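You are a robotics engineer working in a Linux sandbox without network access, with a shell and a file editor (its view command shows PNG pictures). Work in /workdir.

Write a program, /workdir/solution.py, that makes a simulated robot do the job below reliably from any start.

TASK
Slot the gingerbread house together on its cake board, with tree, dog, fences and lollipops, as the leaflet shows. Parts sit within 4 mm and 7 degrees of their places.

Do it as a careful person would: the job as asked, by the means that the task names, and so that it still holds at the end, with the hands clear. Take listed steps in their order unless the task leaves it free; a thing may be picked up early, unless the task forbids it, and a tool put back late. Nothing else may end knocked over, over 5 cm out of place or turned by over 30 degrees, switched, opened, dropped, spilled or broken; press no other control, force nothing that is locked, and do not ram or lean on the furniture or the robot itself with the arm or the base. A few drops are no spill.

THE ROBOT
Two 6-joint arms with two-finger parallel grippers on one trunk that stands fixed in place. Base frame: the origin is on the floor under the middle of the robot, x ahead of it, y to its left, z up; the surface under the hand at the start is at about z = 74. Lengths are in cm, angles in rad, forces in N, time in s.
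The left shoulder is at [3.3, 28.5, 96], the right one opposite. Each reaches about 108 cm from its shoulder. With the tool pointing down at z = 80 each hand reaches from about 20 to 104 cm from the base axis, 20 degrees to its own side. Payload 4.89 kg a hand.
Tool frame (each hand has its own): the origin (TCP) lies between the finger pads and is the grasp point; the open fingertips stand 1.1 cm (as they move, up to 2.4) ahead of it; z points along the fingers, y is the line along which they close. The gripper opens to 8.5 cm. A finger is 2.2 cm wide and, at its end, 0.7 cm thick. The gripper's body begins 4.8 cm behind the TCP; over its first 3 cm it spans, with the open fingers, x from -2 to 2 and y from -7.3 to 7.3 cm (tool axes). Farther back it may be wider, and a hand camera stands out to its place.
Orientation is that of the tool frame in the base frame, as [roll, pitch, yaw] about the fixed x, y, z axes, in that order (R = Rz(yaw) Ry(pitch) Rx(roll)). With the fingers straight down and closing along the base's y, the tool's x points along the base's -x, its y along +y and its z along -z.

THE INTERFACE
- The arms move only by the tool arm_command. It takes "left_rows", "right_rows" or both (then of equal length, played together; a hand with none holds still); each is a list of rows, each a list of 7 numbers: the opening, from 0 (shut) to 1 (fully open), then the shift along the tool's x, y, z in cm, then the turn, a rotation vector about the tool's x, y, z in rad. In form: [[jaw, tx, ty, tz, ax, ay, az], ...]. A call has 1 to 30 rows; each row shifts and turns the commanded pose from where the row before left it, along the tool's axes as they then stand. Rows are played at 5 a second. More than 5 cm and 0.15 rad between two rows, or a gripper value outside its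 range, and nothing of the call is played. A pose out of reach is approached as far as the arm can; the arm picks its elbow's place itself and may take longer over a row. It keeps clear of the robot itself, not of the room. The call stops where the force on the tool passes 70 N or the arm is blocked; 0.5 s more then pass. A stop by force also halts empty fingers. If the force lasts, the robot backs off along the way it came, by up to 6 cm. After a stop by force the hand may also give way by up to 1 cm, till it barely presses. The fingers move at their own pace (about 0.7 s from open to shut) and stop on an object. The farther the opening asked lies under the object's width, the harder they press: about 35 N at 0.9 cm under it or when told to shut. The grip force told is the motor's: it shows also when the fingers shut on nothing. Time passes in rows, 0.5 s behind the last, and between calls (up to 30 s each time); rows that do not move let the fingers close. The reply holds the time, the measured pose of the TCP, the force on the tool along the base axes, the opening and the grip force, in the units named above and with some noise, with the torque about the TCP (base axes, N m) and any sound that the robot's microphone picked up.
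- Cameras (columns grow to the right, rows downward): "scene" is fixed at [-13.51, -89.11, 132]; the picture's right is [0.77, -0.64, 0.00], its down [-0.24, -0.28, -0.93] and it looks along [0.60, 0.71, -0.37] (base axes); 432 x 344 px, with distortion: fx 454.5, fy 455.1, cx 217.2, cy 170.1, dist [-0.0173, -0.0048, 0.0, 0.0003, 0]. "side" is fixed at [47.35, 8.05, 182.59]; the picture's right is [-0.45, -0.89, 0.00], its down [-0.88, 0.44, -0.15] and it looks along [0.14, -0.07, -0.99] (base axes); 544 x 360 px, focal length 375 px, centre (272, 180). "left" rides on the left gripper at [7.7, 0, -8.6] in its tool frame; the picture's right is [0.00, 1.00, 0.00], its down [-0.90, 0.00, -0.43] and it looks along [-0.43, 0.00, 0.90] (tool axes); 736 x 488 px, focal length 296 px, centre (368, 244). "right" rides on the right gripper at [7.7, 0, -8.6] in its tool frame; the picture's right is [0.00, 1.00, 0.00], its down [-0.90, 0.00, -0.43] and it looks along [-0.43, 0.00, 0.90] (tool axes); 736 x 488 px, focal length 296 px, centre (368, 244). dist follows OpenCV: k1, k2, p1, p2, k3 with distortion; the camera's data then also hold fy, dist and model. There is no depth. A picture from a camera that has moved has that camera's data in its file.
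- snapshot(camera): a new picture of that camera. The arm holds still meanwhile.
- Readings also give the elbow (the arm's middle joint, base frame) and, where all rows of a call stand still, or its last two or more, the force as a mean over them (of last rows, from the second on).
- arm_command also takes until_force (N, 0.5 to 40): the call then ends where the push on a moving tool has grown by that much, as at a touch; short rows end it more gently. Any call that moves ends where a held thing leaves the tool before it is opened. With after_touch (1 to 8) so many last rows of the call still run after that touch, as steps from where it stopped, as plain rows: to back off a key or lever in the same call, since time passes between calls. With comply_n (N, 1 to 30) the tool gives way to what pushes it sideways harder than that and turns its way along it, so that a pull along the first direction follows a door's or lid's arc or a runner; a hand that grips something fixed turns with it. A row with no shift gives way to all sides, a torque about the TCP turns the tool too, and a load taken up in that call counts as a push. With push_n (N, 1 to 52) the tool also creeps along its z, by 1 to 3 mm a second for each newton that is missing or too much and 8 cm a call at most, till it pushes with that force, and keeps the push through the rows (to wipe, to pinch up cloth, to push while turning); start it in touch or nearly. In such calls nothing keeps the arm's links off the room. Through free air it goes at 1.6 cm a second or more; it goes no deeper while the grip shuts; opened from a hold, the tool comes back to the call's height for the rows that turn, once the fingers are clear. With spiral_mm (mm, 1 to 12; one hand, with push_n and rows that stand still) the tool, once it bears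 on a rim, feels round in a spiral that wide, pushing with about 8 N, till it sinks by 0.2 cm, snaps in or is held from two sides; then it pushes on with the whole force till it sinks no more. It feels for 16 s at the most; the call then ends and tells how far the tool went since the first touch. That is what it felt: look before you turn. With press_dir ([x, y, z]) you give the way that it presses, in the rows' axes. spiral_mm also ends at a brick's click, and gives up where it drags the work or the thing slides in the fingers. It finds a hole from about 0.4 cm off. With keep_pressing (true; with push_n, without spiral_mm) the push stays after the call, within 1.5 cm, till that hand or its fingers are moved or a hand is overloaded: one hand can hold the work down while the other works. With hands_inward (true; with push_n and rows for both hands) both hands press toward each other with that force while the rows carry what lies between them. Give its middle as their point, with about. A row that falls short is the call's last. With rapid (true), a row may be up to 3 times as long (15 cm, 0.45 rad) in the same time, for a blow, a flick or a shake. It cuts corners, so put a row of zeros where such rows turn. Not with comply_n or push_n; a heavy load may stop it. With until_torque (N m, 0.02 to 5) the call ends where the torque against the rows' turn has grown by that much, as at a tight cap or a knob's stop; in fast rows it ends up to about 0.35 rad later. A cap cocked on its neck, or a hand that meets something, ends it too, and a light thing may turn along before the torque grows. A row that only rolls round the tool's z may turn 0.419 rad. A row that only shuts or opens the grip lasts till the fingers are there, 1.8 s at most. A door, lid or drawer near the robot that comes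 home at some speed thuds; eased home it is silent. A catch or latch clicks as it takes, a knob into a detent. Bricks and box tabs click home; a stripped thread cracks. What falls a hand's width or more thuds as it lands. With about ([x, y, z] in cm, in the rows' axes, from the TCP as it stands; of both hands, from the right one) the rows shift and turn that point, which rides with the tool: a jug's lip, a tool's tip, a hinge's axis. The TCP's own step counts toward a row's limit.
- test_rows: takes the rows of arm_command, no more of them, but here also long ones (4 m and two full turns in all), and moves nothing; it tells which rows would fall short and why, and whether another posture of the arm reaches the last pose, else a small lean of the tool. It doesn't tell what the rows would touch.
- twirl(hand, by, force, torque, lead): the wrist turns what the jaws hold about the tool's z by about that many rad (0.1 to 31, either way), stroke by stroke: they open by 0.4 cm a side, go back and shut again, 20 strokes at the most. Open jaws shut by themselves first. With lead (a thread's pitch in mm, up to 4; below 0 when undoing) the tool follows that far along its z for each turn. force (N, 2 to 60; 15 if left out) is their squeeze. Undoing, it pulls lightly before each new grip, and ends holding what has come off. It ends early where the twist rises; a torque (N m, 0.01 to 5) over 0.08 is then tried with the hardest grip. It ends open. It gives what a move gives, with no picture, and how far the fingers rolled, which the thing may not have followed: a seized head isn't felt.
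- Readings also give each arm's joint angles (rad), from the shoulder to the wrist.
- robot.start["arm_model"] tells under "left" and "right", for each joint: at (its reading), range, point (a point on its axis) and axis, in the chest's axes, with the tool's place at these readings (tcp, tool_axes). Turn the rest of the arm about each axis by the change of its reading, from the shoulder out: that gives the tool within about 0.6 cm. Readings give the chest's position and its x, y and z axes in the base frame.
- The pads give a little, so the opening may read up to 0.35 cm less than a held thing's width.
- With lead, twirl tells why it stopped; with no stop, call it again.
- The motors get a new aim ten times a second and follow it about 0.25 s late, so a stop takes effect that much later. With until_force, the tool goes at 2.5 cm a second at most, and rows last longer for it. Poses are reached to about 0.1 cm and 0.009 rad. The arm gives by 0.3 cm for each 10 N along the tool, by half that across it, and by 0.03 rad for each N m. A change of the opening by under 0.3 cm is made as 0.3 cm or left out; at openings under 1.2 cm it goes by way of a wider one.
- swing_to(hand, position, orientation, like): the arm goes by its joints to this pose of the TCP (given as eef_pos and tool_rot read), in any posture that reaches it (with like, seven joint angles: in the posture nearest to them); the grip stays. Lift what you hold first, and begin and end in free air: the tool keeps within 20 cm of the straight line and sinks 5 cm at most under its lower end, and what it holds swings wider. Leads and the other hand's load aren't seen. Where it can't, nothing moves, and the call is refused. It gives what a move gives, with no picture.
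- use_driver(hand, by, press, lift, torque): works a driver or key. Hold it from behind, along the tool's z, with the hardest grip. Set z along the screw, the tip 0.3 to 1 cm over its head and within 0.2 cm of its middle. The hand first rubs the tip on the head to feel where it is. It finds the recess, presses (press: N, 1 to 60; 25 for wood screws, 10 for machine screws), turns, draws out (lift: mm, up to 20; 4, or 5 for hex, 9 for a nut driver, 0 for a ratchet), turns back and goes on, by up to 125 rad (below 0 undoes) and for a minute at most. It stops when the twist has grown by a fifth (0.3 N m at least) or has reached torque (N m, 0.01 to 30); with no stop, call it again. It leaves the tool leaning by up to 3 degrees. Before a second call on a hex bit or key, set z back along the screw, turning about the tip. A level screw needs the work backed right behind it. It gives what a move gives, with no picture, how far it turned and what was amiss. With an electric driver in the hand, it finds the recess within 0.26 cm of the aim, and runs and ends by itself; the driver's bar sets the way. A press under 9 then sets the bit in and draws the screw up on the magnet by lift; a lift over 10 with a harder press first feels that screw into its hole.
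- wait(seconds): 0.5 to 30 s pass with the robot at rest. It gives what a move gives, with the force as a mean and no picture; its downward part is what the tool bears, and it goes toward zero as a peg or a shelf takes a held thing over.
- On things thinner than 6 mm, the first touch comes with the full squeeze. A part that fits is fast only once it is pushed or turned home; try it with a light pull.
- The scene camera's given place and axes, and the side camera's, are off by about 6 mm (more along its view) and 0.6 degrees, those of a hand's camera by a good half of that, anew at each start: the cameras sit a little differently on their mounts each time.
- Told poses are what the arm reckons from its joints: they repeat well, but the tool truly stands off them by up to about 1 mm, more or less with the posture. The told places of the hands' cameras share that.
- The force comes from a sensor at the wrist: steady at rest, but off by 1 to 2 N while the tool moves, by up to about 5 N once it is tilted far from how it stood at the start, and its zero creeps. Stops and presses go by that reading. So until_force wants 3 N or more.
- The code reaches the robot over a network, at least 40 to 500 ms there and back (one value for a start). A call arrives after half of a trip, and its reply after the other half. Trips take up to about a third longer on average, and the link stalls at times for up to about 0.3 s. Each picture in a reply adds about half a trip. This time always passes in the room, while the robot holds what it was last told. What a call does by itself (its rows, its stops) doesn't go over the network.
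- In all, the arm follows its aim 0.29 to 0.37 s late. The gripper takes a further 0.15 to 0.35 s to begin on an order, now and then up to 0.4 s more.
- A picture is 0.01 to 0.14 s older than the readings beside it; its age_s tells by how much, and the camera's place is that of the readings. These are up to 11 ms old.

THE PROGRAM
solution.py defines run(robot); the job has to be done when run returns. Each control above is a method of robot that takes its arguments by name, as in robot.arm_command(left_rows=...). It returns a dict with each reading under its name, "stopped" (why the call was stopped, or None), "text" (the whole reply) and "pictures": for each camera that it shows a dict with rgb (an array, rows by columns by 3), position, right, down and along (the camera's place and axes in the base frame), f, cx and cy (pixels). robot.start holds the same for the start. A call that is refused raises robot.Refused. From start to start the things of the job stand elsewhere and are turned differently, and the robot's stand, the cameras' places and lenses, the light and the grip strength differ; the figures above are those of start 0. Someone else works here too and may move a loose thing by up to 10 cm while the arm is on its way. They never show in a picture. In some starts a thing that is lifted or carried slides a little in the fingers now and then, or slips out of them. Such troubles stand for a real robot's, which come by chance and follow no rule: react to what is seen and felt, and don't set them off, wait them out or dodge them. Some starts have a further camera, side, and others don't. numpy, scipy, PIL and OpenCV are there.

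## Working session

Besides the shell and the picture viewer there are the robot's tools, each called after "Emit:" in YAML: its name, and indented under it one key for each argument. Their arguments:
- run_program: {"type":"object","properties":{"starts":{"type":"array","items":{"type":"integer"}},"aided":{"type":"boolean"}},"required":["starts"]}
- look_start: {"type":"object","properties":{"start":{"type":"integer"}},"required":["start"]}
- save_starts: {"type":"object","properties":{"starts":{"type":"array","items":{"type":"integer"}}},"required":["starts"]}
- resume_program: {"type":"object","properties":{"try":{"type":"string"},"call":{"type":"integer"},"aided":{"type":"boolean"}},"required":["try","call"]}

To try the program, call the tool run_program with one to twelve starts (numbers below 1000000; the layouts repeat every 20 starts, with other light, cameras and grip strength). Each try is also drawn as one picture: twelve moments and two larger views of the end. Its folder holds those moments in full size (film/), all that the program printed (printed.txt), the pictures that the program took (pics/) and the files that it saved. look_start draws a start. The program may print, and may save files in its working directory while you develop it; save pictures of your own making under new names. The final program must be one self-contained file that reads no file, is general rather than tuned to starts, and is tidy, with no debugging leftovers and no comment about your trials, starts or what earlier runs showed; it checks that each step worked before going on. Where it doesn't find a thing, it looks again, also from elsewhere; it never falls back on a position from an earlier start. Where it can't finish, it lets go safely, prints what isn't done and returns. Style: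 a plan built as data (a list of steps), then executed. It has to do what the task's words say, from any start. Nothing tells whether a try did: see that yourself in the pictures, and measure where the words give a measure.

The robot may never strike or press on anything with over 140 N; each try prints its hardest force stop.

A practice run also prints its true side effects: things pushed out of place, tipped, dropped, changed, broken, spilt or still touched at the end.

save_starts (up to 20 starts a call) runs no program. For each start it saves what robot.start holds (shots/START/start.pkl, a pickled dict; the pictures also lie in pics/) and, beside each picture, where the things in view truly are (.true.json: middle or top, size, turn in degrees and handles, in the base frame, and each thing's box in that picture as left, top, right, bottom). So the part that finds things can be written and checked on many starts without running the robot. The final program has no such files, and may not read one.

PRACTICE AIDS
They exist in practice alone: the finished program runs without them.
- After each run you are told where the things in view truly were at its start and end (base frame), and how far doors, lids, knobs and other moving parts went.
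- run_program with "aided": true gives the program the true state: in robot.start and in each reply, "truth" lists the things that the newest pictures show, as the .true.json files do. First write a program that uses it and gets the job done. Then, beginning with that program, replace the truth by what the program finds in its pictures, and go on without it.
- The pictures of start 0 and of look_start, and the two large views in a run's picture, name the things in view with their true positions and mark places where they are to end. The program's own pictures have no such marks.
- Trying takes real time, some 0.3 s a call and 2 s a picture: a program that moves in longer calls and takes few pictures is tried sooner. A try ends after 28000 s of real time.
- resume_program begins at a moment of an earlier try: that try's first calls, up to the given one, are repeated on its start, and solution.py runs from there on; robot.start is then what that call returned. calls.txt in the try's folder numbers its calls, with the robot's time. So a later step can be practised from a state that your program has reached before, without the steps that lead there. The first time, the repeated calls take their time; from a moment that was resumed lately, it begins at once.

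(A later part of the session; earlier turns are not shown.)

```bash
cd /workdir && ls && wc -l src/*.py solution.py && diff -r src src_041 && echo same
```

```text
base.py
build.py
dev.py
devdrop.py
devres.py
devrun.py
dv.py
ed.py
exp1.py
exp10.py
exp11.py
exp12.py
exp13.py
exp14.py
exp2.py
exp3.py
exp4.py
exp5.py
exp6.py
exp7.py
exp8.py
exp9.py
fa.txt
fb.txt
feas.py
leaflets.pkl
lib.py
m0.txt
m1.txt
m2a.txt
m2b.txt
mkres.py
mock0.py
mock1.py
mock2.py
mock3.py
mock_a.txt
mont.py
pics
prof
runs
shots
solution.py
src
src_030
src_038
src_039
src_040
src_041
st.py
start0
summ.py
summ2.py
t1.py
t10.py
t11.py
t12.py
t13.py
t14.py
t15.py
t16.py
t17.py
t18.py
t19.py
t2.py
t20.py
t21.py
t22.py
t23.py
t24.py
t25.py
t26.py
t27.py
t28.py
t29.py
t3.py
t30.py
t31.py
t32.py
t33.py
t34.py
t35.py
t36.py
t37.py
t38.py
t39.py
t4.py
t40.py
t41.py
t5.py
t50.py
t51.py
t52.py
t6.py
t7.py
t8.py
t9.py
tones.pkl
top.py
verify.py
   286 src/a_geometry.py
   116 src/b_models.py
   387 src/c_vision.py
   424 src/d_motion.py
   191 src/e_kit.py
   401 src/f_scene.py
   299 src/g_planner.py
   387 src/h_builder.py
    42 src/i_plan.py
  2533 solution.py
  5066 total
same
```

```bash
cd /workdir && cat src/g_planner.py
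```

```text
# ----------------------------------------------------- choosing the grips

HAND_OVER_COST = 5.0
RELAY_COST = 2.0
LIFT = 2.5 * Z
DRAG = 3.0


@dataclass(eq=False)
class Step:
    """A part, its seat on the board, and how far from there and which way it first touches.

    It `needs` some parts in their seats first.  A seat that serves only as a stopover names what it is in.
    """
    part: str
    seat: np.ndarray
    entry: float
    way: tuple = (0, 0, 1)
    needs: tuple = ()
    stopover: Body = None


@dataclass(eq=False)
class Stance:
    """A hand on a part.  If the part rests at a place, `lift` takes it clear of there."""
    hand: str
    grip: Grip
    cost: float = 0.0
    place: np.ndarray = None
    lift: np.ndarray = None
    crowding: float = None
    opening: float = None

    @property
    def tool(self):
        return self.place @ self.grip.tool


def tightness(room, least):
    """What it costs to work with so little room."""
    return np.inf if room < least else 4 * max(0.6 - room, 0)


def hand_overs(chain):
    return [(a, b) for a, b in zip(chain, chain[1:]) if a.hand != b.hand and len(chain) < 4]


class Planner:
    """Chooses the hands and grips that take a part from where it is to its seat."""

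    def __init__(self, scene):
        self.scene, self.rig = scene, scene.rig
        self.failures, self.drawn = [], []

    def stances(self, grips, places, lift, hands=HANDS):
        """The stances within reach, cheapest first.  Those like one that has failed cost more."""
        options = []
        for grip, place in itertools.product(grips, places):
            tool = place @ grip.tool
            for hand in hands if tool[2, 2] < -0.3 else ():
                strain = self.rig.arms[hand].strain(tool, tool @ BACK, shift(lift) @ tool)
                if strain < np.inf:
                    strain += sum(1.5 for failed in self.failures
                                  if failed.hand == hand and is_near(failed.tool, tool, 3, 0.3))
                    options.append(Stance(hand, grip, grip.cost + strain + 3 * (1 + tool[2, 2]), place, lift))
        return sorted(options, key=lambda stance: stance.cost)

    def crowding(self, part, stance):
        """What it costs that the hand has little room at a stance, on its way there and with the part lifted."""
        if stance.place is not None and stance.crowding is None:
            grip, tool, options = stance.grip, stance.tool, []
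            for opening, cost in ((grip.opening, 0), (grip.pinch.width + 0.6, 1.0)):
                sweep = [(between(tool, tool @ BACK, share), opening) for share in (0, 0.4, 1)]
                sweep += [(shift(share * stance.lift) @ tool, grip.pinch.width) for share in (0, 0.4, 1)]
                room = 0.6
                for place, width in sweep:
                    room = min(room, self.rig.hand_room(place, gripper(width), (), [part], 0.6)) if room > 0 else room
                fits = room > 0 and clearance(gripper(opening), grip.tool, part.solid, np.eye(4), 0.3) > 0.05
                options.append((cost + tightness(room, 0.04) if fits else np.inf, opening))
                if options[0][0] < 1 or room < -0.35:
                    break
            stance.crowding, stance.opening = min(options)
            if stance.crowding < np.inf and not self.rig.has_room(stance.hand, tool):
                stance.crowding = np.inf
        return stance.crowding or 0.0

    def way_out(self, part):
        """The least lift that takes a part at rest clear of what is around it."""
        up = part.pose[:3, 2] if part.pose[2, 2] > 0.75 and part.kind is not STICK_KIND else Z
        for height in (2.5, 4, 6, 9):
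            lifted = shift(height * up) @ part.pose
            if all(clearance(part.solid, lifted, body.solid, body.pose, 0.6) > 0.5
                   for body in self.rig.bodies if body.hand is None and body is not part):
                return height * up
        return 4 * up

    def holder(self, step):
        return step.stopover or self.scene.board

    def way_in(self, step):
        return self.holder(step).pose[:3, :3] @ step.way

    def stopovers(self, part, step):
        """Seats in which a part can stand until it is taken up in another grip."""
        if part.hand is None and part.pose[2, 2] > 0.95:
            return []
        if part.kind.slight:
            return [replace(step, seat=step.seat @ turn(yaw * DEG * Z), stopover=self.scene.board)
                    for yaw in (90, 50, -50)]
        return [Step(part.name, part.slot, RACK_DEPTH, stopover=part.rack)] if self.scene.knows(part.rack) else []

    def course(self, part, step):
        """The step, or a stopover on the way to it, and the stances for that.  A slight part is seldom handed over."""
        fallback = step, None
        for goal in [step] + self.stopovers(part, step):
            _, chain = self.chain(part, goal)
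            if chain and not (part.kind.slight and hand_overs(chain)):
                return goal, chain
            if chain and not fallback[1]:
                fallback = goal, chain
        return fallback

    def chain(self, part, step):
        """The cost and the stances of the best way from where a part is to its seat.

        Of two or three stances, the part is handed over where the hand changes.
        Of four, it is laid on the table at the second and taken up at the third.
        """
        grips = part.kind.grips
        if part.hand:
            starts, grips = [Stance(part.hand, part.grip)], [part.grip] + grips
        else:
            starts = self.stances(grips, [part.pose], self.way_out(part))
        seats = [self.holder(step).pose @ step.seat @ twist for twist in part.kind.alike]
        ends = self.stances([grip for grip in grips if grip.firm], seats, (step.entry + 1) * self.way_in(step))
        chains = [(a, b) for a in starts for b in ends if a.hand == b.hand and a.grip is b.grip]
        best = self.cheapest(part, chains, (np.inf, None))
        if best[0] > HAND_OVER_COST + min((a.cost for a in starts), default=0) + min((b.cost for b in ends), default=0):
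            ends = [b for b in ends if b.grip is not part.grip]
            if part.kind.loose:
                best = self.cheapest(part, self.relays(part, starts, ends), best)
            if best[1] is None or not part.kind.loose:
                ends = self.roomy(part, ends, 40)
                starts = self.roomy(part, starts, 3200 // max(len(ends), 1))
                best = self.cheapest(part, [(a, b) for a in starts for b in ends if a.hand != b.hand], best)
            if best[1] is None:
                middles = [grip for grip in part.kind.grips if grip.firm][::len(part.kind.grips) // 100 + 1]
                best = self.cheapest(part, [(a, Stance(other(a.hand), grip, grip.cost), b) for a in starts[:8]
                                            for b in ends[:8] if a.hand == b.hand for grip in middles], best)
        return best

    def roomy(self, part, stances, count):
        """The cheapest stances that have room, so many for each hand."""
        chosen = []
        for stance in stances:
            if sum(s.hand == stance.hand for s in chosen) < count and self.crowding(part, stance) < np.inf:
                chosen.append(stance)
        return chosen

    def cheapest(self, part, chains, best):
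        def least_cost(chain):
            return (sum(stance.cost for stance in chain) + HAND_OVER_COST * len(hand_overs(chain))
                    + RELAY_COST * (len(chain) == 4))

        for chain in sorted(chains, key=least_cost):
            cost = least_cost(chain)
            if cost >= best[0]:
                break
            for stance in chain:
                cost += self.crowding(part, stance) if cost < best[0] else 0
            for a, b in hand_overs(chain):
                cost += grips_clash(a.grip, b.grip) if cost < best[0] else 0
            if cost < best[0] and all(self.meeting(part, a, b) is not None for a, b in hand_overs(chain)):
                best = cost, chain
        return best

    def relays(self, part, starts, ends):
        """Chains that lay the part on a bare spot of the table and take it up again in another grip."""
        def few(stances, up):
            bottom = (part.solid.outline @ up).min()
            return self.roomy(part, [s for s in stances if s.grip.tool[:3, 2] @ up < -0.3 and
                                     (carry(s.grip.tool, gripper(s.grip.pinch.width).skin) @ up).min() > bottom], 10)

        def legs(stances, place):
            pairs = [(a, b) for a in stances for b in self.stances([a.grip], [place], LIFT, [a.hand])]
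            return sorted(pairs, key=lambda pair: pair[0].cost + (pair[0].crowding or 0) + pair[1].cost)[:3]

        spots, chains = self.open_spots(part, 8), []
        for up in sorted(part.kind.lying, key=lambda up: -up @ self.rig.where(part)[2, :3])[:2]:
            firsts, lasts = few(starts, up), few(ends, up)
            for (point, risk), yaw in itertools.product(spots, YAWS[::3]):
                lying = yaw @ inverse(axes(X if abs(up[1]) > 0.5 else Y, up))
                place = arranged(part.solid, lying[None], point * (1, 1, 0))[0]
                takes = legs(lasts, place)
                if takes and self.rig.hand_room(shift(LIFT) @ place, part.solid, (), [part], 1.6) > 1.5:
                    chains += [(a, replace(down, cost=down.cost + risk), taken, b)
                               for a, down in legs(firsts, place) for b, taken in takes]
        return chains

    def meeting(self, part, giver, taker):
        """A pose of the part at which one hand can take it from the other, low over bare table if it may be."""
        rig, grips = self.rig, {giver.hand: giver.grip, taker.hand: taker.grip}
        left, right = (grips[hand].tool for hand in HANDS)
        middle = axes(right[:3, 2] - left[:3, 2], -(left + right)[:3, 2], (left + right)[:3, 3] / 2)
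        options = []
        for (point, risk), height, yaw, lean in itertools.product(self.open_spots(part, 12), (10, 15, 21, 27),
                                                                  (0, 25, -25), (0, -25)):
            place = shift(point + height * Z) @ turn(yaw * DEG * Z) @ turn(lean * DEG * Y) @ inverse(middle)
            strains = [rig.arms[hand].strain(place @ grip.tool, place @ grip.tool @ BACK)
                       for hand, grip in grips.items()]
            options.append((risk + 0.1 * height + sum(strains), place))
        for cost, place in sorted(options, key=lambda option: option[0])[:60]:
            if cost == np.inf:
                break
            postures = {hand: rig.arms[hand].posture(place @ grip.tool) for hand, grip in grips.items()}
            if rig.links_room("left", postures["left"], postures["right"])[0] > ROOM and all(
                    rig.arm_room(hand, postures[hand]) > 2
                    and rig.hand_room(place @ grip.tool, gripper(grip.opening), [(part.solid, inverse(grip.tool))],
                                      [part], ROOM + 0.5) > ROOM + 0.4 for hand, grip in grips.items()):
                return place
        return None

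    def drag(self, part):
        """A way not tried yet to draw a lying part into the open: the hand, its pose on top of the part and the shift.

        A part that has come to rest on its edge is drawn across it, so that it falls flat.
        A lollipop whose head is out of reach is drawn along by its stem.
        """
        rig, fingers = self.rig, gripper(0)
        heights = carry(part.pose, part.solid.outline)[:, 2]
        if np.ptp(heights) > 4 or heights.min() > TABLE + BOARD_TOP + 1:
            return None

        def room(way):
            return min(clearance(part.solid, shift(way + 0.3 * Z) @ part.pose, body.solid, body.pose)
                       for body in rig.bodies if body.hand is None and body is not part)

        ways = [DRAG * heading(angle) for angle in range(0, 360, 20)]
        ways = [way for way in ways
                if room(way / 3) > min(room(0 * way), 1) - 0.1 and self.scene.inland(part.middle + way) > 5]
        ways.sort(key=lambda way: 0.1 * np.linalg.norm((part.middle + way)[:2] - (52, 0))
                  - room(way) - 0.3 * abs(way @ part.pose[:3, 1]))
        top = carry(part.pose, part.solid.shown[0].filling.mean(0))
        touches = [(top + ahead * unit(way), way, lean)
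                   for way in ways[:6] for ahead, lean in ((0, 0), (0.6, 0), (0.6, 20))]
        touches += [(carry(part.pose, up * Z), -DRAG * unit(part.pose[:3, 2] * (1, 1, 0)), lean)
                    for up in (1.5, 0.6) for lean in (0, 20) if part.kind.slight]
        for (point, way, lean), yaw in itertools.product(touches, YAWS[::3]):
            if any(np.linalg.norm(point - was) < 0.3 and way @ went > 0.9 * DRAG ** 2 for was, went in self.drawn):
                continue
            tool = shift(point + 8 * Z) @ turn(lean * DEG * unit(np.cross(Z, way))) @ yaw @ DOWN
            tool = shift(-(carry(tool, fingertip(0) * Z) - tool[:3, 3]) * (1, 1, 0)) @ tool
            for _ in range(6):
                tool = shift(-clearance(fingers, tool, part.solid, part.pose) * Z) @ tool
            sweep = [shift(share * way - 0.2 * Z) @ tool for share in (0, 0.5, 1)] + [tool @ BACK]
            if all(rig.hand_room(place, fingers, (), [part], 0.3) > 0.12 for place in sweep):
                for hand in sorted(HANDS, key=lambda hand: rig.arms[hand].strain(*sweep)):
                    if rig.arms[hand].strain(*sweep) < 1.5 and rig.has_room(hand, tool):
                        self.drawn.append((point, way))
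                        return hand, tool, way
        return None

    def showplace(self, part, stance):
        """A pose of the hand, leaning as at the stance, that holds a part over bare table for the other hand to see."""
        rig, spots, options = self.rig, self.open_spots(part, 12), []
        for (point, risk), height, yaw in itertools.product(spots, (11, 16, 22), range(-90, 91, 30)):
            tool = shift(point + height * Z) @ turn(yaw * DEG * Z) @ pose(stance.tool[:3, :3])
            cost = risk + 0.1 * height + abs(yaw) / 90 + abs(point[1]) / 20 + rig.arms[stance.hand].strain(tool)
            if cost < np.inf:
                options.append((cost, tool))
        for _, tool in sorted(options, key=lambda option: option[0]):
            if (rig.hand_room(tool, gripper(stance.opening), rig.load(stance.hand), (), ROOM + 0.5) > ROOM + 0.4
                    and rig.has_room(stance.hand, tool)):
                return tool
        return shift(stance.lift) @ stance.tool

    def open_spots(self, part, count):
        """Points of the table, well apart, each with a measure of how near it is to other things or to the edge."""
        points = np.array([(x, y, TABLE) for x in range(36, 91, 3) for y in range(-45, 46, 3)], float)
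        room = np.min([body.solid.distance(carry(inverse(body.pose), points + 0.5 * Z), 12).clip(0, 12)
                       for body in self.rig.bodies if body.hand is None and body is not part], 0)
        risks = 0.2 * (12 - room) + 0.4 * np.array([max(10 - self.scene.inland(point), 0) for point in points])
        spots = []
        for k in np.argsort(risks + 0.03 * np.linalg.norm(points[:, :2] - (52, 0), axis=1)):
            if len(spots) < count and all(np.linalg.norm(points[k] - point) > 7 for point, _ in spots):
                spots.append((points[k], risks[k]))
        return spots


@functools.lru_cache(None)
def grips_clash(first, second):
    """What it costs to have one hand at each of two grips of a part."""
    if not -0.8 < first.tool[:3, 2] @ second.tool[:3, 2] < 0.6:
        return np.inf
    room = min(clearance(gripper(first.opening), first.tool @ a, gripper(second.opening), second.tool @ b, 0.7)
               for a, b in ((np.eye(4), np.eye(4)), (BACK, np.eye(4)), (np.eye(4), BACK)))
    return tightness(room, 0.25)
```

```bash
cd /workdir && cat src/h_builder.py src/i_plan.py
```

```text
# --------------------------------------------------------------- building

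ROUNDS = 3
ATTEMPTS = 14
TOUCH = 1.6
STRIDE = 0.3
STIFFNESS = 19.0
USUAL_STRENGTH = 33.0
SAFE_UNDER = 0.08
LEAST_BITE = 0.2
MOST_CREEP = 0.8
TOLERANCE = (0.33, 5.5 * DEG)
ACROSS = [(0, y) for y in (0, 0.05, -0.05, 0.1, -0.1, 0.025, -0.025, 0.15, -0.15, 0.075, -0.075)]
AROUND = [(0, 0)] + [(r * np.cos(a), r * np.sin(a)) for r in (0.12, 0.25) for a in np.arange(5) * 0.8 * np.pi + 5 * r]


class Builder:
    """Carries out the steps of a plan and checks each."""

    def __init__(self, robot, plan):
        self.plan = plan
        self.rig = Rig(robot)
        self.scene = Scene(self.rig)
        self.planner = Planner(self.scene)
        self.doubts = self.unseen = 0
        self.strength = {}

    def undone(self):
        return [step for step in self.plan if not any(part.step is step for part in self.scene.parts)]

    def build(self):
        self.strength = {hand: self.rig.full_grip(hand) for hand in HANDS}
        self.scene.survey()
        for _ in range(ROUNDS):
            for step in self.undone():
                if not any(earlier.part in step.needs for earlier in self.undone()):
                    self.carry_out(step)
            self.inspect()
            if not self.undone():
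                break

    def carry_out(self, step):
        """Tries a step again and again; if it can't be done now, it is left for the next round."""
        for _ in range(ATTEMPTS):
            try:
                part = self.part_for(step)
                if part.hand is None:
                    self.pick_up(part, step)
                self.deliver(part, step)
                if part.step:
                    return self.check(part)
            except Trouble as trouble:
                print(f"{step.part}: {trouble}")
                self.recover(trouble)
        self.empty_hands()

    def part_for(self, step):
        """Of two parts that are alike, the one that leaves the easier work in all."""
        free = [part for part in self.scene.parts if part.name == step.part and part.step is None]
        steps = [step] + [later for later in self.undone() if later.part == step.part and later is not step]

        def cost(parts):
            return sum(min(self.planner.chain(*pair)[0], 50) if self.scene.knows(pair[0]) else 50
                       for pair in zip(parts, steps))

        free = [part for part in free if part.hand] or free
        return free[0] if len(free) == 1 else min(itertools.permutations(free), key=cost)[0]

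    @contextlib.contextmanager
    def trying(self, stance):
        """If what is done at a stance fails, others are preferred from then on."""
        try:
            yield
        except Trouble:
            self.planner.failures.append(stance)
            raise

    # gripping

    def holds(self, part):
        """Whether a part is in the fingers: by their force or, where that is too small to tell, by sight."""
        rig, hand = self.rig, part.hand
        return rig.grip_force(hand) > 1.5 or not rig.slipped[hand] and self.scene.shows(rig.view(hand), part)

    def pinch(self, hand, pinch, opening):
        """Closes the fingers lightly.  They don't stop at just the same width each time, so a slack grip is made anew.

        Where they feel nothing they are ordered further, but not so far under their reading that they squeeze hard.
        """
        rig = self.rig
        idle, order = min(rig.grip_force(hand), 0.6), pinch.width - pinch.under
        wanted = pinch.force * min(self.strength[hand] / USUAL_STRENGTH, 1)
        for attempt in range(16):
            closed = rig.set_opening(hand, order)
            force = rig.grip_force(hand) - idle
            if closed and force > max(wanted * 0.94 ** attempt, 0.8):
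                return True
            if force < 0.5 and attempt:
                order = np.clip(rig.opening(hand) - SAFE_UNDER, order - 0.04, order)
            rig.set_opening(hand, opening)
        return False

    def grasp(self, hand, part, grip, goal, opening):
        """Feels its way to a grip from just behind it and closes the fingers; backs off again if that goes wrong."""
        rig, start = self.rig, self.rig.aim[hand]
        if not rig.line(hand, goal @ shift(0, 0, -0.4), 0.5, rest=4, until_force=4):
            rig.line(hand, start, 1.0)
            raise Trouble(f"the {hand} hand met something on its way to the {part.name}")
        zero = rig.force(hand)
        rig.line(hand, goal, 0.2, rest=5)
        push = (zero - rig.force(hand)) @ goal[:3, 2]
        if push > 1:
            away = -goal[:3, 2] * (1 if part.hand else Z)
            rig.line(hand, shift(min(0.1 + push / STIFFNESS, 0.4) * away) @ goal, 0.2, rest=3)
        if not self.pinch(hand, grip.pinch, opening):
            self.let_go(hand, opening)
            raise Trouble(f"the {hand} hand didn't get hold of the {part.name}")

    def let_go(self, hand, opening):
        rig = self.rig
        rig.set_opening(hand, opening)
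        rig.line(hand, rig.aim[hand] @ BACK, 0.8)

    def pick_up(self, part, step):
        rig, scene = self.rig, self.scene
        scene.locate(part)
        _, chain = self.planner.course(part, step)
        if chain is None:
            self.draw_clear(part)
            raise Trouble(f"no grip had room to take the {part.name} to its seat")
        stance, hand, grip = chain[0], chain[0].hand, chain[0].grip
        with self.trying(stance):
            rig.make_way(hand, [stance.tool, shift(stance.lift) @ stance.tool], stance.opening)
            rig.travel(hand, stance.tool @ BACK, stance.opening)
            view = rig.view(hand)
            if scene.has_moved([view], part):
                raise Trouble(f"the {part.name} isn't where it was")
            self.grasp(hand, part, grip, scene.sighted(view, part) @ grip.tool, stance.opening)
            part.take(hand, grip)
            if not rig.line(hand, shift(stance.lift) @ rig.aim[hand], 0.6, rest=2) or not self.holds(part):
                raise Trouble(f"the {part.name} didn't come up")

    def draw_clear(self, part):
        """Puts the shut fingers on a part that lies too close to something and draws it away from there."""
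        rig = self.rig
        for hand, tool, way in filter(None, [self.planner.drag(part)]):
            rig.make_way(hand, [tool, shift(way) @ tool], 0)
            rig.travel(hand, tool @ BACK, 0.1)
            rig.line(hand, tool @ shift(0, 0, -0.3), 0.5, rest=4, until_force=4)
            rig.play(hand, [], rest=6, push_n=4)
            rig.line(hand, shift(way) @ rig.aim[hand], 0.25, push_n=4)
            rig.line(hand, rig.aim[hand] @ BACK, 0.8)
            part.pose, part.packed = shift(way) @ part.pose, False

    def hand_over(self, part, giver, taker):
        rig = self.rig
        rig.travel(giver.hand, self.planner.meeting(part, giver, taker) @ giver.grip.tool)
        self.gauge(part, 2)
        if grips_clash(part.grip, taker.grip) == np.inf:
            raise Trouble(f"the {part.name} has slid in the fingers")
        rig.travel(taker.hand, rig.where(part) @ taker.grip.tool @ BACK, taker.grip.opening)
        place = self.scene.sighted(rig.view(taker.hand), part)
        self.grasp(taker.hand, part, taker.grip, place @ taker.grip.tool, taker.grip.opening)
        given = part.grip
        part.take(taker.hand, taker.grip)
        self.let_go(giver.hand, given.opening)
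        rig.park(giver.hand)
        if not self.holds(part):
            raise Trouble(f"the {part.name} was lost between the hands")

    # setting down and setting in

    def deliver(self, part, step):
        """Takes a held part to its seat, by way of the other hand if need be, or puts it down for another grip."""
        for _ in range(6):
            goal, chain = self.planner.course(part, step)
            if chain is None:
                return self.put_down(part)
            if chain[0].hand != chain[1].hand:
                self.hand_over(part, *chain[:2])
                continue
            with self.trying(chain[1]):
                if self.lay_down(part, chain[1]) if len(chain) == 4 else self.set_in(part, goal, chain[1]):
                    return
            self.planner.failures.append(chain[1])
        raise Trouble(f"the {part.name} doesn't stay still in the fingers")

    def gauge(self, part, count):
        """Measures how a part sits in the fingers, by its hand's own picture and so many of the other hand."""
        self.scene.gauge(self.scene.looks_at(part, count) + [self.rig.view(part.hand)], part)

    def lay_down(self, part, stance):
        """Lays a held part on the table.  Returns False if it sits otherwise in the fingers than was thought."""
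        rig, hand = self.rig, part.hand
        rig.travel(hand, shift(stance.lift) @ stance.tool)
        self.gauge(part, 2)
        if not is_near(part.grip.tool, stance.grip.tool, 1, 10 * DEG):
            return False
        rig.make_way(hand, [stance.tool, stance.tool @ BACK], stance.opening)
        rig.line(hand, shift(0.15 * Z) @ stance.place @ part.grip.tool, 0.4, rest=2, until_force=3)
        part.leave(stance.place)
        self.let_go(hand, stance.opening)
        return True

    def set_in(self, part, step, stance):
        """Sets a held part in its seat.  Returns False if it sits otherwise in the fingers than was thought."""
        rig, scene, hand = self.rig, self.scene, part.hand
        holder, way = self.planner.holder(step), self.planner.way_in(step)
        seat = inverse(holder.pose) @ stance.place
        if part.kind.slight:
            rig.travel(hand, self.planner.showplace(part, stance))
            self.gauge(part, 3)
            part.grip = replace(part.grip, firm=part.bite() > LEAST_BITE - 0.12 * part.poor_grips)
            part.poor_grips += not part.grip.firm
            stances = self.planner.stances([part.grip], [stance.place], stance.lift, [hand])
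            if not stances or not part.grip.firm or self.planner.crowding(part, stances[0]) == np.inf:
                return False
            stance = stances[0]
        rig.travel(hand, shift(stance.lift) @ stance.tool, ways=[way])
        views = scene.looks_at(part, 2, also=carry(stance.place, part.solid.middle * (1, 1, 0))) + [rig.view(hand)]
        if scene.has_moved(views, holder, 0.8):
            raise Moved(holder)
        if not part.kind.slight:
            scene.gauge(views, part)
        scene.line_up(views, part, holder)
        goal = holder.pose @ seat @ part.grip.tool
        if not is_near(goal, stance.tool, 0.5, 4 * DEG):
            return False
        rig.make_way(hand, [goal, goal @ BACK], stance.opening)
        try:
            if part.kind.slight:
                self.plant(part, step, goal)
            else:
                self.lower(part, step, goal)
                self.confirm(part, holder.pose @ seat)
        except Trouble:
            rise = step.entry + 1 - (rig.aim[hand] - goal)[:3, 3] @ way
            rig.make_way(hand, [shift(rise * way) @ rig.aim[hand]], stance.opening)
            rig.line(hand, shift(rise * way) @ rig.aim[hand], 0.5, rest=2)
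            raise
        rig.make_way(hand, [goal @ BACK], stance.opening)
        part.leave(holder.pose @ seat)
        part.step, part.packed = None if step.stopover else step, holder is part.rack
        self.let_go(hand, stance.opening)
        return True

    def confirm(self, part, seat):
        """Looks whether a part has gone home or has only slid in the fingers.

        After two such doubts in a row it is let go all the same, for it shows better then.
        """
        corners = part.solid.outline if part.kind is not STICK_KIND else np.array([5 * Y, -5 * Y])
        self.doubts, grip = self.doubts + 1, part.grip
        for count in (1, 3):
            part.take(part.hand, grip)
            with contextlib.suppress(Trouble):
                self.gauge(part, count)
                off = np.linalg.norm(carry(self.rig.where(part), corners) - carry(seat, corners), axis=1).max()
                if off < 0.9 or self.doubts > 2:
                    self.doubts = 0
                    return
        raise Trouble(f"the {part.name} hasn't gone home")

    def lower(self, part, step, goal):
        """Lowers a part into its seat in short strides, and where it meets something tries a little to the side.

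        In so light a grip a part would slide before a moving hand felt the push, so the hand feels at rest.
        """
        rig, hand, way = self.rig, part.hand, self.planner.way_in(step)
        foot = carry(part.pose, part.solid.skin[part.solid.skin[:, 2] < 1])
        sideways = (goal @ part.pose)[:3, :2]
        level, zero = step.entry + 0.15, None
        for offset in ACROSS if step.entry < 2 and not part.kind.loose else AROUND:
            order = rig.home_in(hand, shift(level * way + sideways @ offset) @ goal, way, foot)
            zero, top = rig.force(hand) if zero is None else zero, level
            for _ in range(int(level / STRIDE) + 8):
                rig.line(hand, shift((level - STRIDE - top) * way) @ order, 0.2, rest=4)
                push = rig.force(hand) - zero
                aside = push - push @ way * way
                if np.linalg.norm(aside) > max(TOUCH, 0.6 * push @ way):
                    order = shift(0.06 * unit(aside)) @ order
                elif push @ way > TOUCH or (level := level - STRIDE) < -0.2:
                    break
            if level < STRIDE + 0.05:
                return
            level += 0.1 * (level < step.entry)
        raise Trouble(f"the {part.name} doesn't go in")

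    def plant(self, part, step, goal):
        """Lowers a slight part into its hole.  It would slide in the fingers almost unfelt, so it is watched as well.

        The more often it has missed the hole, the wider the aim is scattered.
        """
        rig, hand, way = self.rig, part.hand, self.planner.way_in(step)
        scatter = self.scene.random.normal(size=3) * (1, 1, 0) * 0.025 * min(part.misses, 3)
        top = step.entry + 0.15
        order = rig.home_in(hand, shift(top * way + scatter) @ goal, way, part.pose[None, :3, 3])
        zero, first = rig.force(hand), rig.view(hand)
        for level in (step.entry - 0.25, step.entry - 0.55, 0.35):
            rig.line(hand, shift((level - top) * way) @ order, 0.2, rest=4)
            if (rig.force(hand) - zero) @ way > TOUCH or creep(first, rig.view(hand), part) > MOST_CREEP:
                part.misses += 1
                raise Trouble(f"the {part.name} has missed its hole")
        rig.line(hand, shift(-top * way) @ order, 0.2, rest=4)

    # checking

    def is_seated(self, views, part):
        """Whether the views show a part in its seat; None if they show too little of it."""
        match, place = self.scene.trial(views, part, 0.3)
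        distance, (_, angle) = np.linalg.norm(carry(place, part.solid.middle) - part.middle), gap(place, part.pose)
        if match.expected < 25:
            return None
        return match.share > 0.45 and distance < TOLERANCE[0] and angle < TOLERANCE[1]

    def check(self, part, views=()):
        """Looks at a part that should be in its seat, from up to four sides; if it isn't, its step counts as undone."""
        views = list(views)
        for count in (2, 3, 4):
            while len(views) < count and (view := self.scene.look_at(part, earlier=views)):
                views.append(view)
            self.scene.adjust(views, self.scene.board, 0.2)
            if self.is_seated(views, part):
                return
        part.step = None
        raise Trouble(f"the {part.name} isn't in its seat")

    def inspect(self):
        """Checks the finished work once more."""
        views = self.scene.looks_at(self.scene.board, 4)
        self.scene.adjust(views, self.scene.board, 0.2)
        for part in self.scene.riders(self.scene.board):
            if not self.is_seated(views, part):
                try:
                    self.check(part)
                except Trouble as trouble:
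                    print(trouble)

    # mishaps

    def recover(self, trouble):
        """Takes note of what has slid, left the fingers or been moved, and puts down what can't be made out."""
        rig = self.rig
        self.unseen = (self.unseen + 1) * isinstance(trouble, Unseen)
        for part in self.scene.parts:
            if part.hand:
                rig.play(part.hand, [], rest=4)
                if not self.holds(part):
                    print(f"the {part.name} has left the fingers")
                    part.leave(rig.where(part))
                    self.scene.forget(part)
                elif self.unseen > 1:
                    self.put_down(part)
                elif rig.slipped[part.hand]:
                    with contextlib.suppress(Trouble):
                        self.gauge(part, 2)
        if isinstance(trouble, Moved):
            with contextlib.suppress(Trouble):
                self.scene.hunt(trouble.body)

    def put_down(self, part):
        """Lowers a held part to a bare spot of the table and lets go of it there."""
        rig, hand = self.rig, part.hand
        for point, _ in self.planner.open_spots(part, 12):
            with contextlib.suppress(Trouble):
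                rig.travel(hand, shift(point + 16 * Z) @ DOWN)
                break
        rig.line(hand, shift((TABLE - rig.tool(hand)[2, 3]) * Z) @ rig.aim[hand], 0.5, until_force=4)
        grip = part.grip
        part.leave(rig.where(part))
        self.let_go(hand, grip.opening)

    def empty_hands(self):
        """Puts anything still held back in its rack or on the table."""
        for part in self.scene.parts:
            with contextlib.suppress(Trouble):
                if part.hand and self.scene.knows(part.rack):
                    self.deliver(part, Step(part.name, part.slot, RACK_DEPTH, stopover=part.rack))
            if part.hand:
                self.put_down(part)

    def finish(self):
        self.empty_hands()
        for hand in HANDS + HANDS[:1]:
            self.rig.park(hand)


# --------------------------------------------------------------- the plan

def standing(x, y, depth=SLOT_DEPTH, yaw=0):
    return shift(x, y, -depth) @ turn(yaw * DEG * Z)


def roof_step(side):
    seat = shift(HOUSE_X + side * 3.61, HOUSE_Y, 10.675 - SLOT_DEPTH) @ turn(side * PITCH * Y)
    return Step("roof panel", seat, 1.3, tuple(seat[:3, 2]), needs=("wall",))


HOUSE_Y = (FRONT_Y + BACK_Y) / 2
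GABLES = ("door gable", "window gable")
PLAN = [
    Step("door gable", standing(HOUSE_X, FRONT_Y), SLOT_DEPTH),
    Step("window gable", standing(HOUSE_X, BACK_Y), SLOT_DEPTH),
    Step("wall", standing(HOUSE_X + 5.6, HOUSE_Y, 0, 90), 8.3, needs=GABLES),
    Step("wall", standing(HOUSE_X - 5.6, HOUSE_Y, 0, 90), 8.3, needs=GABLES),
    roof_step(1),
    roof_step(-1),
    Step("peppermint stick", shift(HOUSE_X, HOUSE_Y, 14.11 - SLOT_DEPTH), 0.8, needs=("roof panel",)),
    Step("forked tree half", standing(-10.5, 5.2), SLOT_DEPTH),
    Step("pointed tree half", standing(-10.5, 5.2, 0, 90), 7.0, needs=("forked tree half",)),
    Step("dog", standing(-7.5, -2.2), SLOT_DEPTH),
    Step("fence", standing(-5.0, -8.2), SLOT_DEPTH),
    Step("fence", standing(-11.8, -8.2), SLOT_DEPTH),
    Step("red lollipop", standing(*BOARD_HOLES[0]), SLOT_DEPTH),
    Step("yellow lollipop", standing(*BOARD_HOLES[1]), SLOT_DEPTH),
]


def run(robot):
    builder = Builder(robot, PLAN)
    try:
        builder.build()
    except (Trouble, robot.Refused) as trouble:
        print(f"Stopping: {trouble}")
    builder.finish()
    undone = [step.part for step in builder.undone()]
    print("Not done: " + ", ".join(undone) if undone else "The gingerbread house is finished.")
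```

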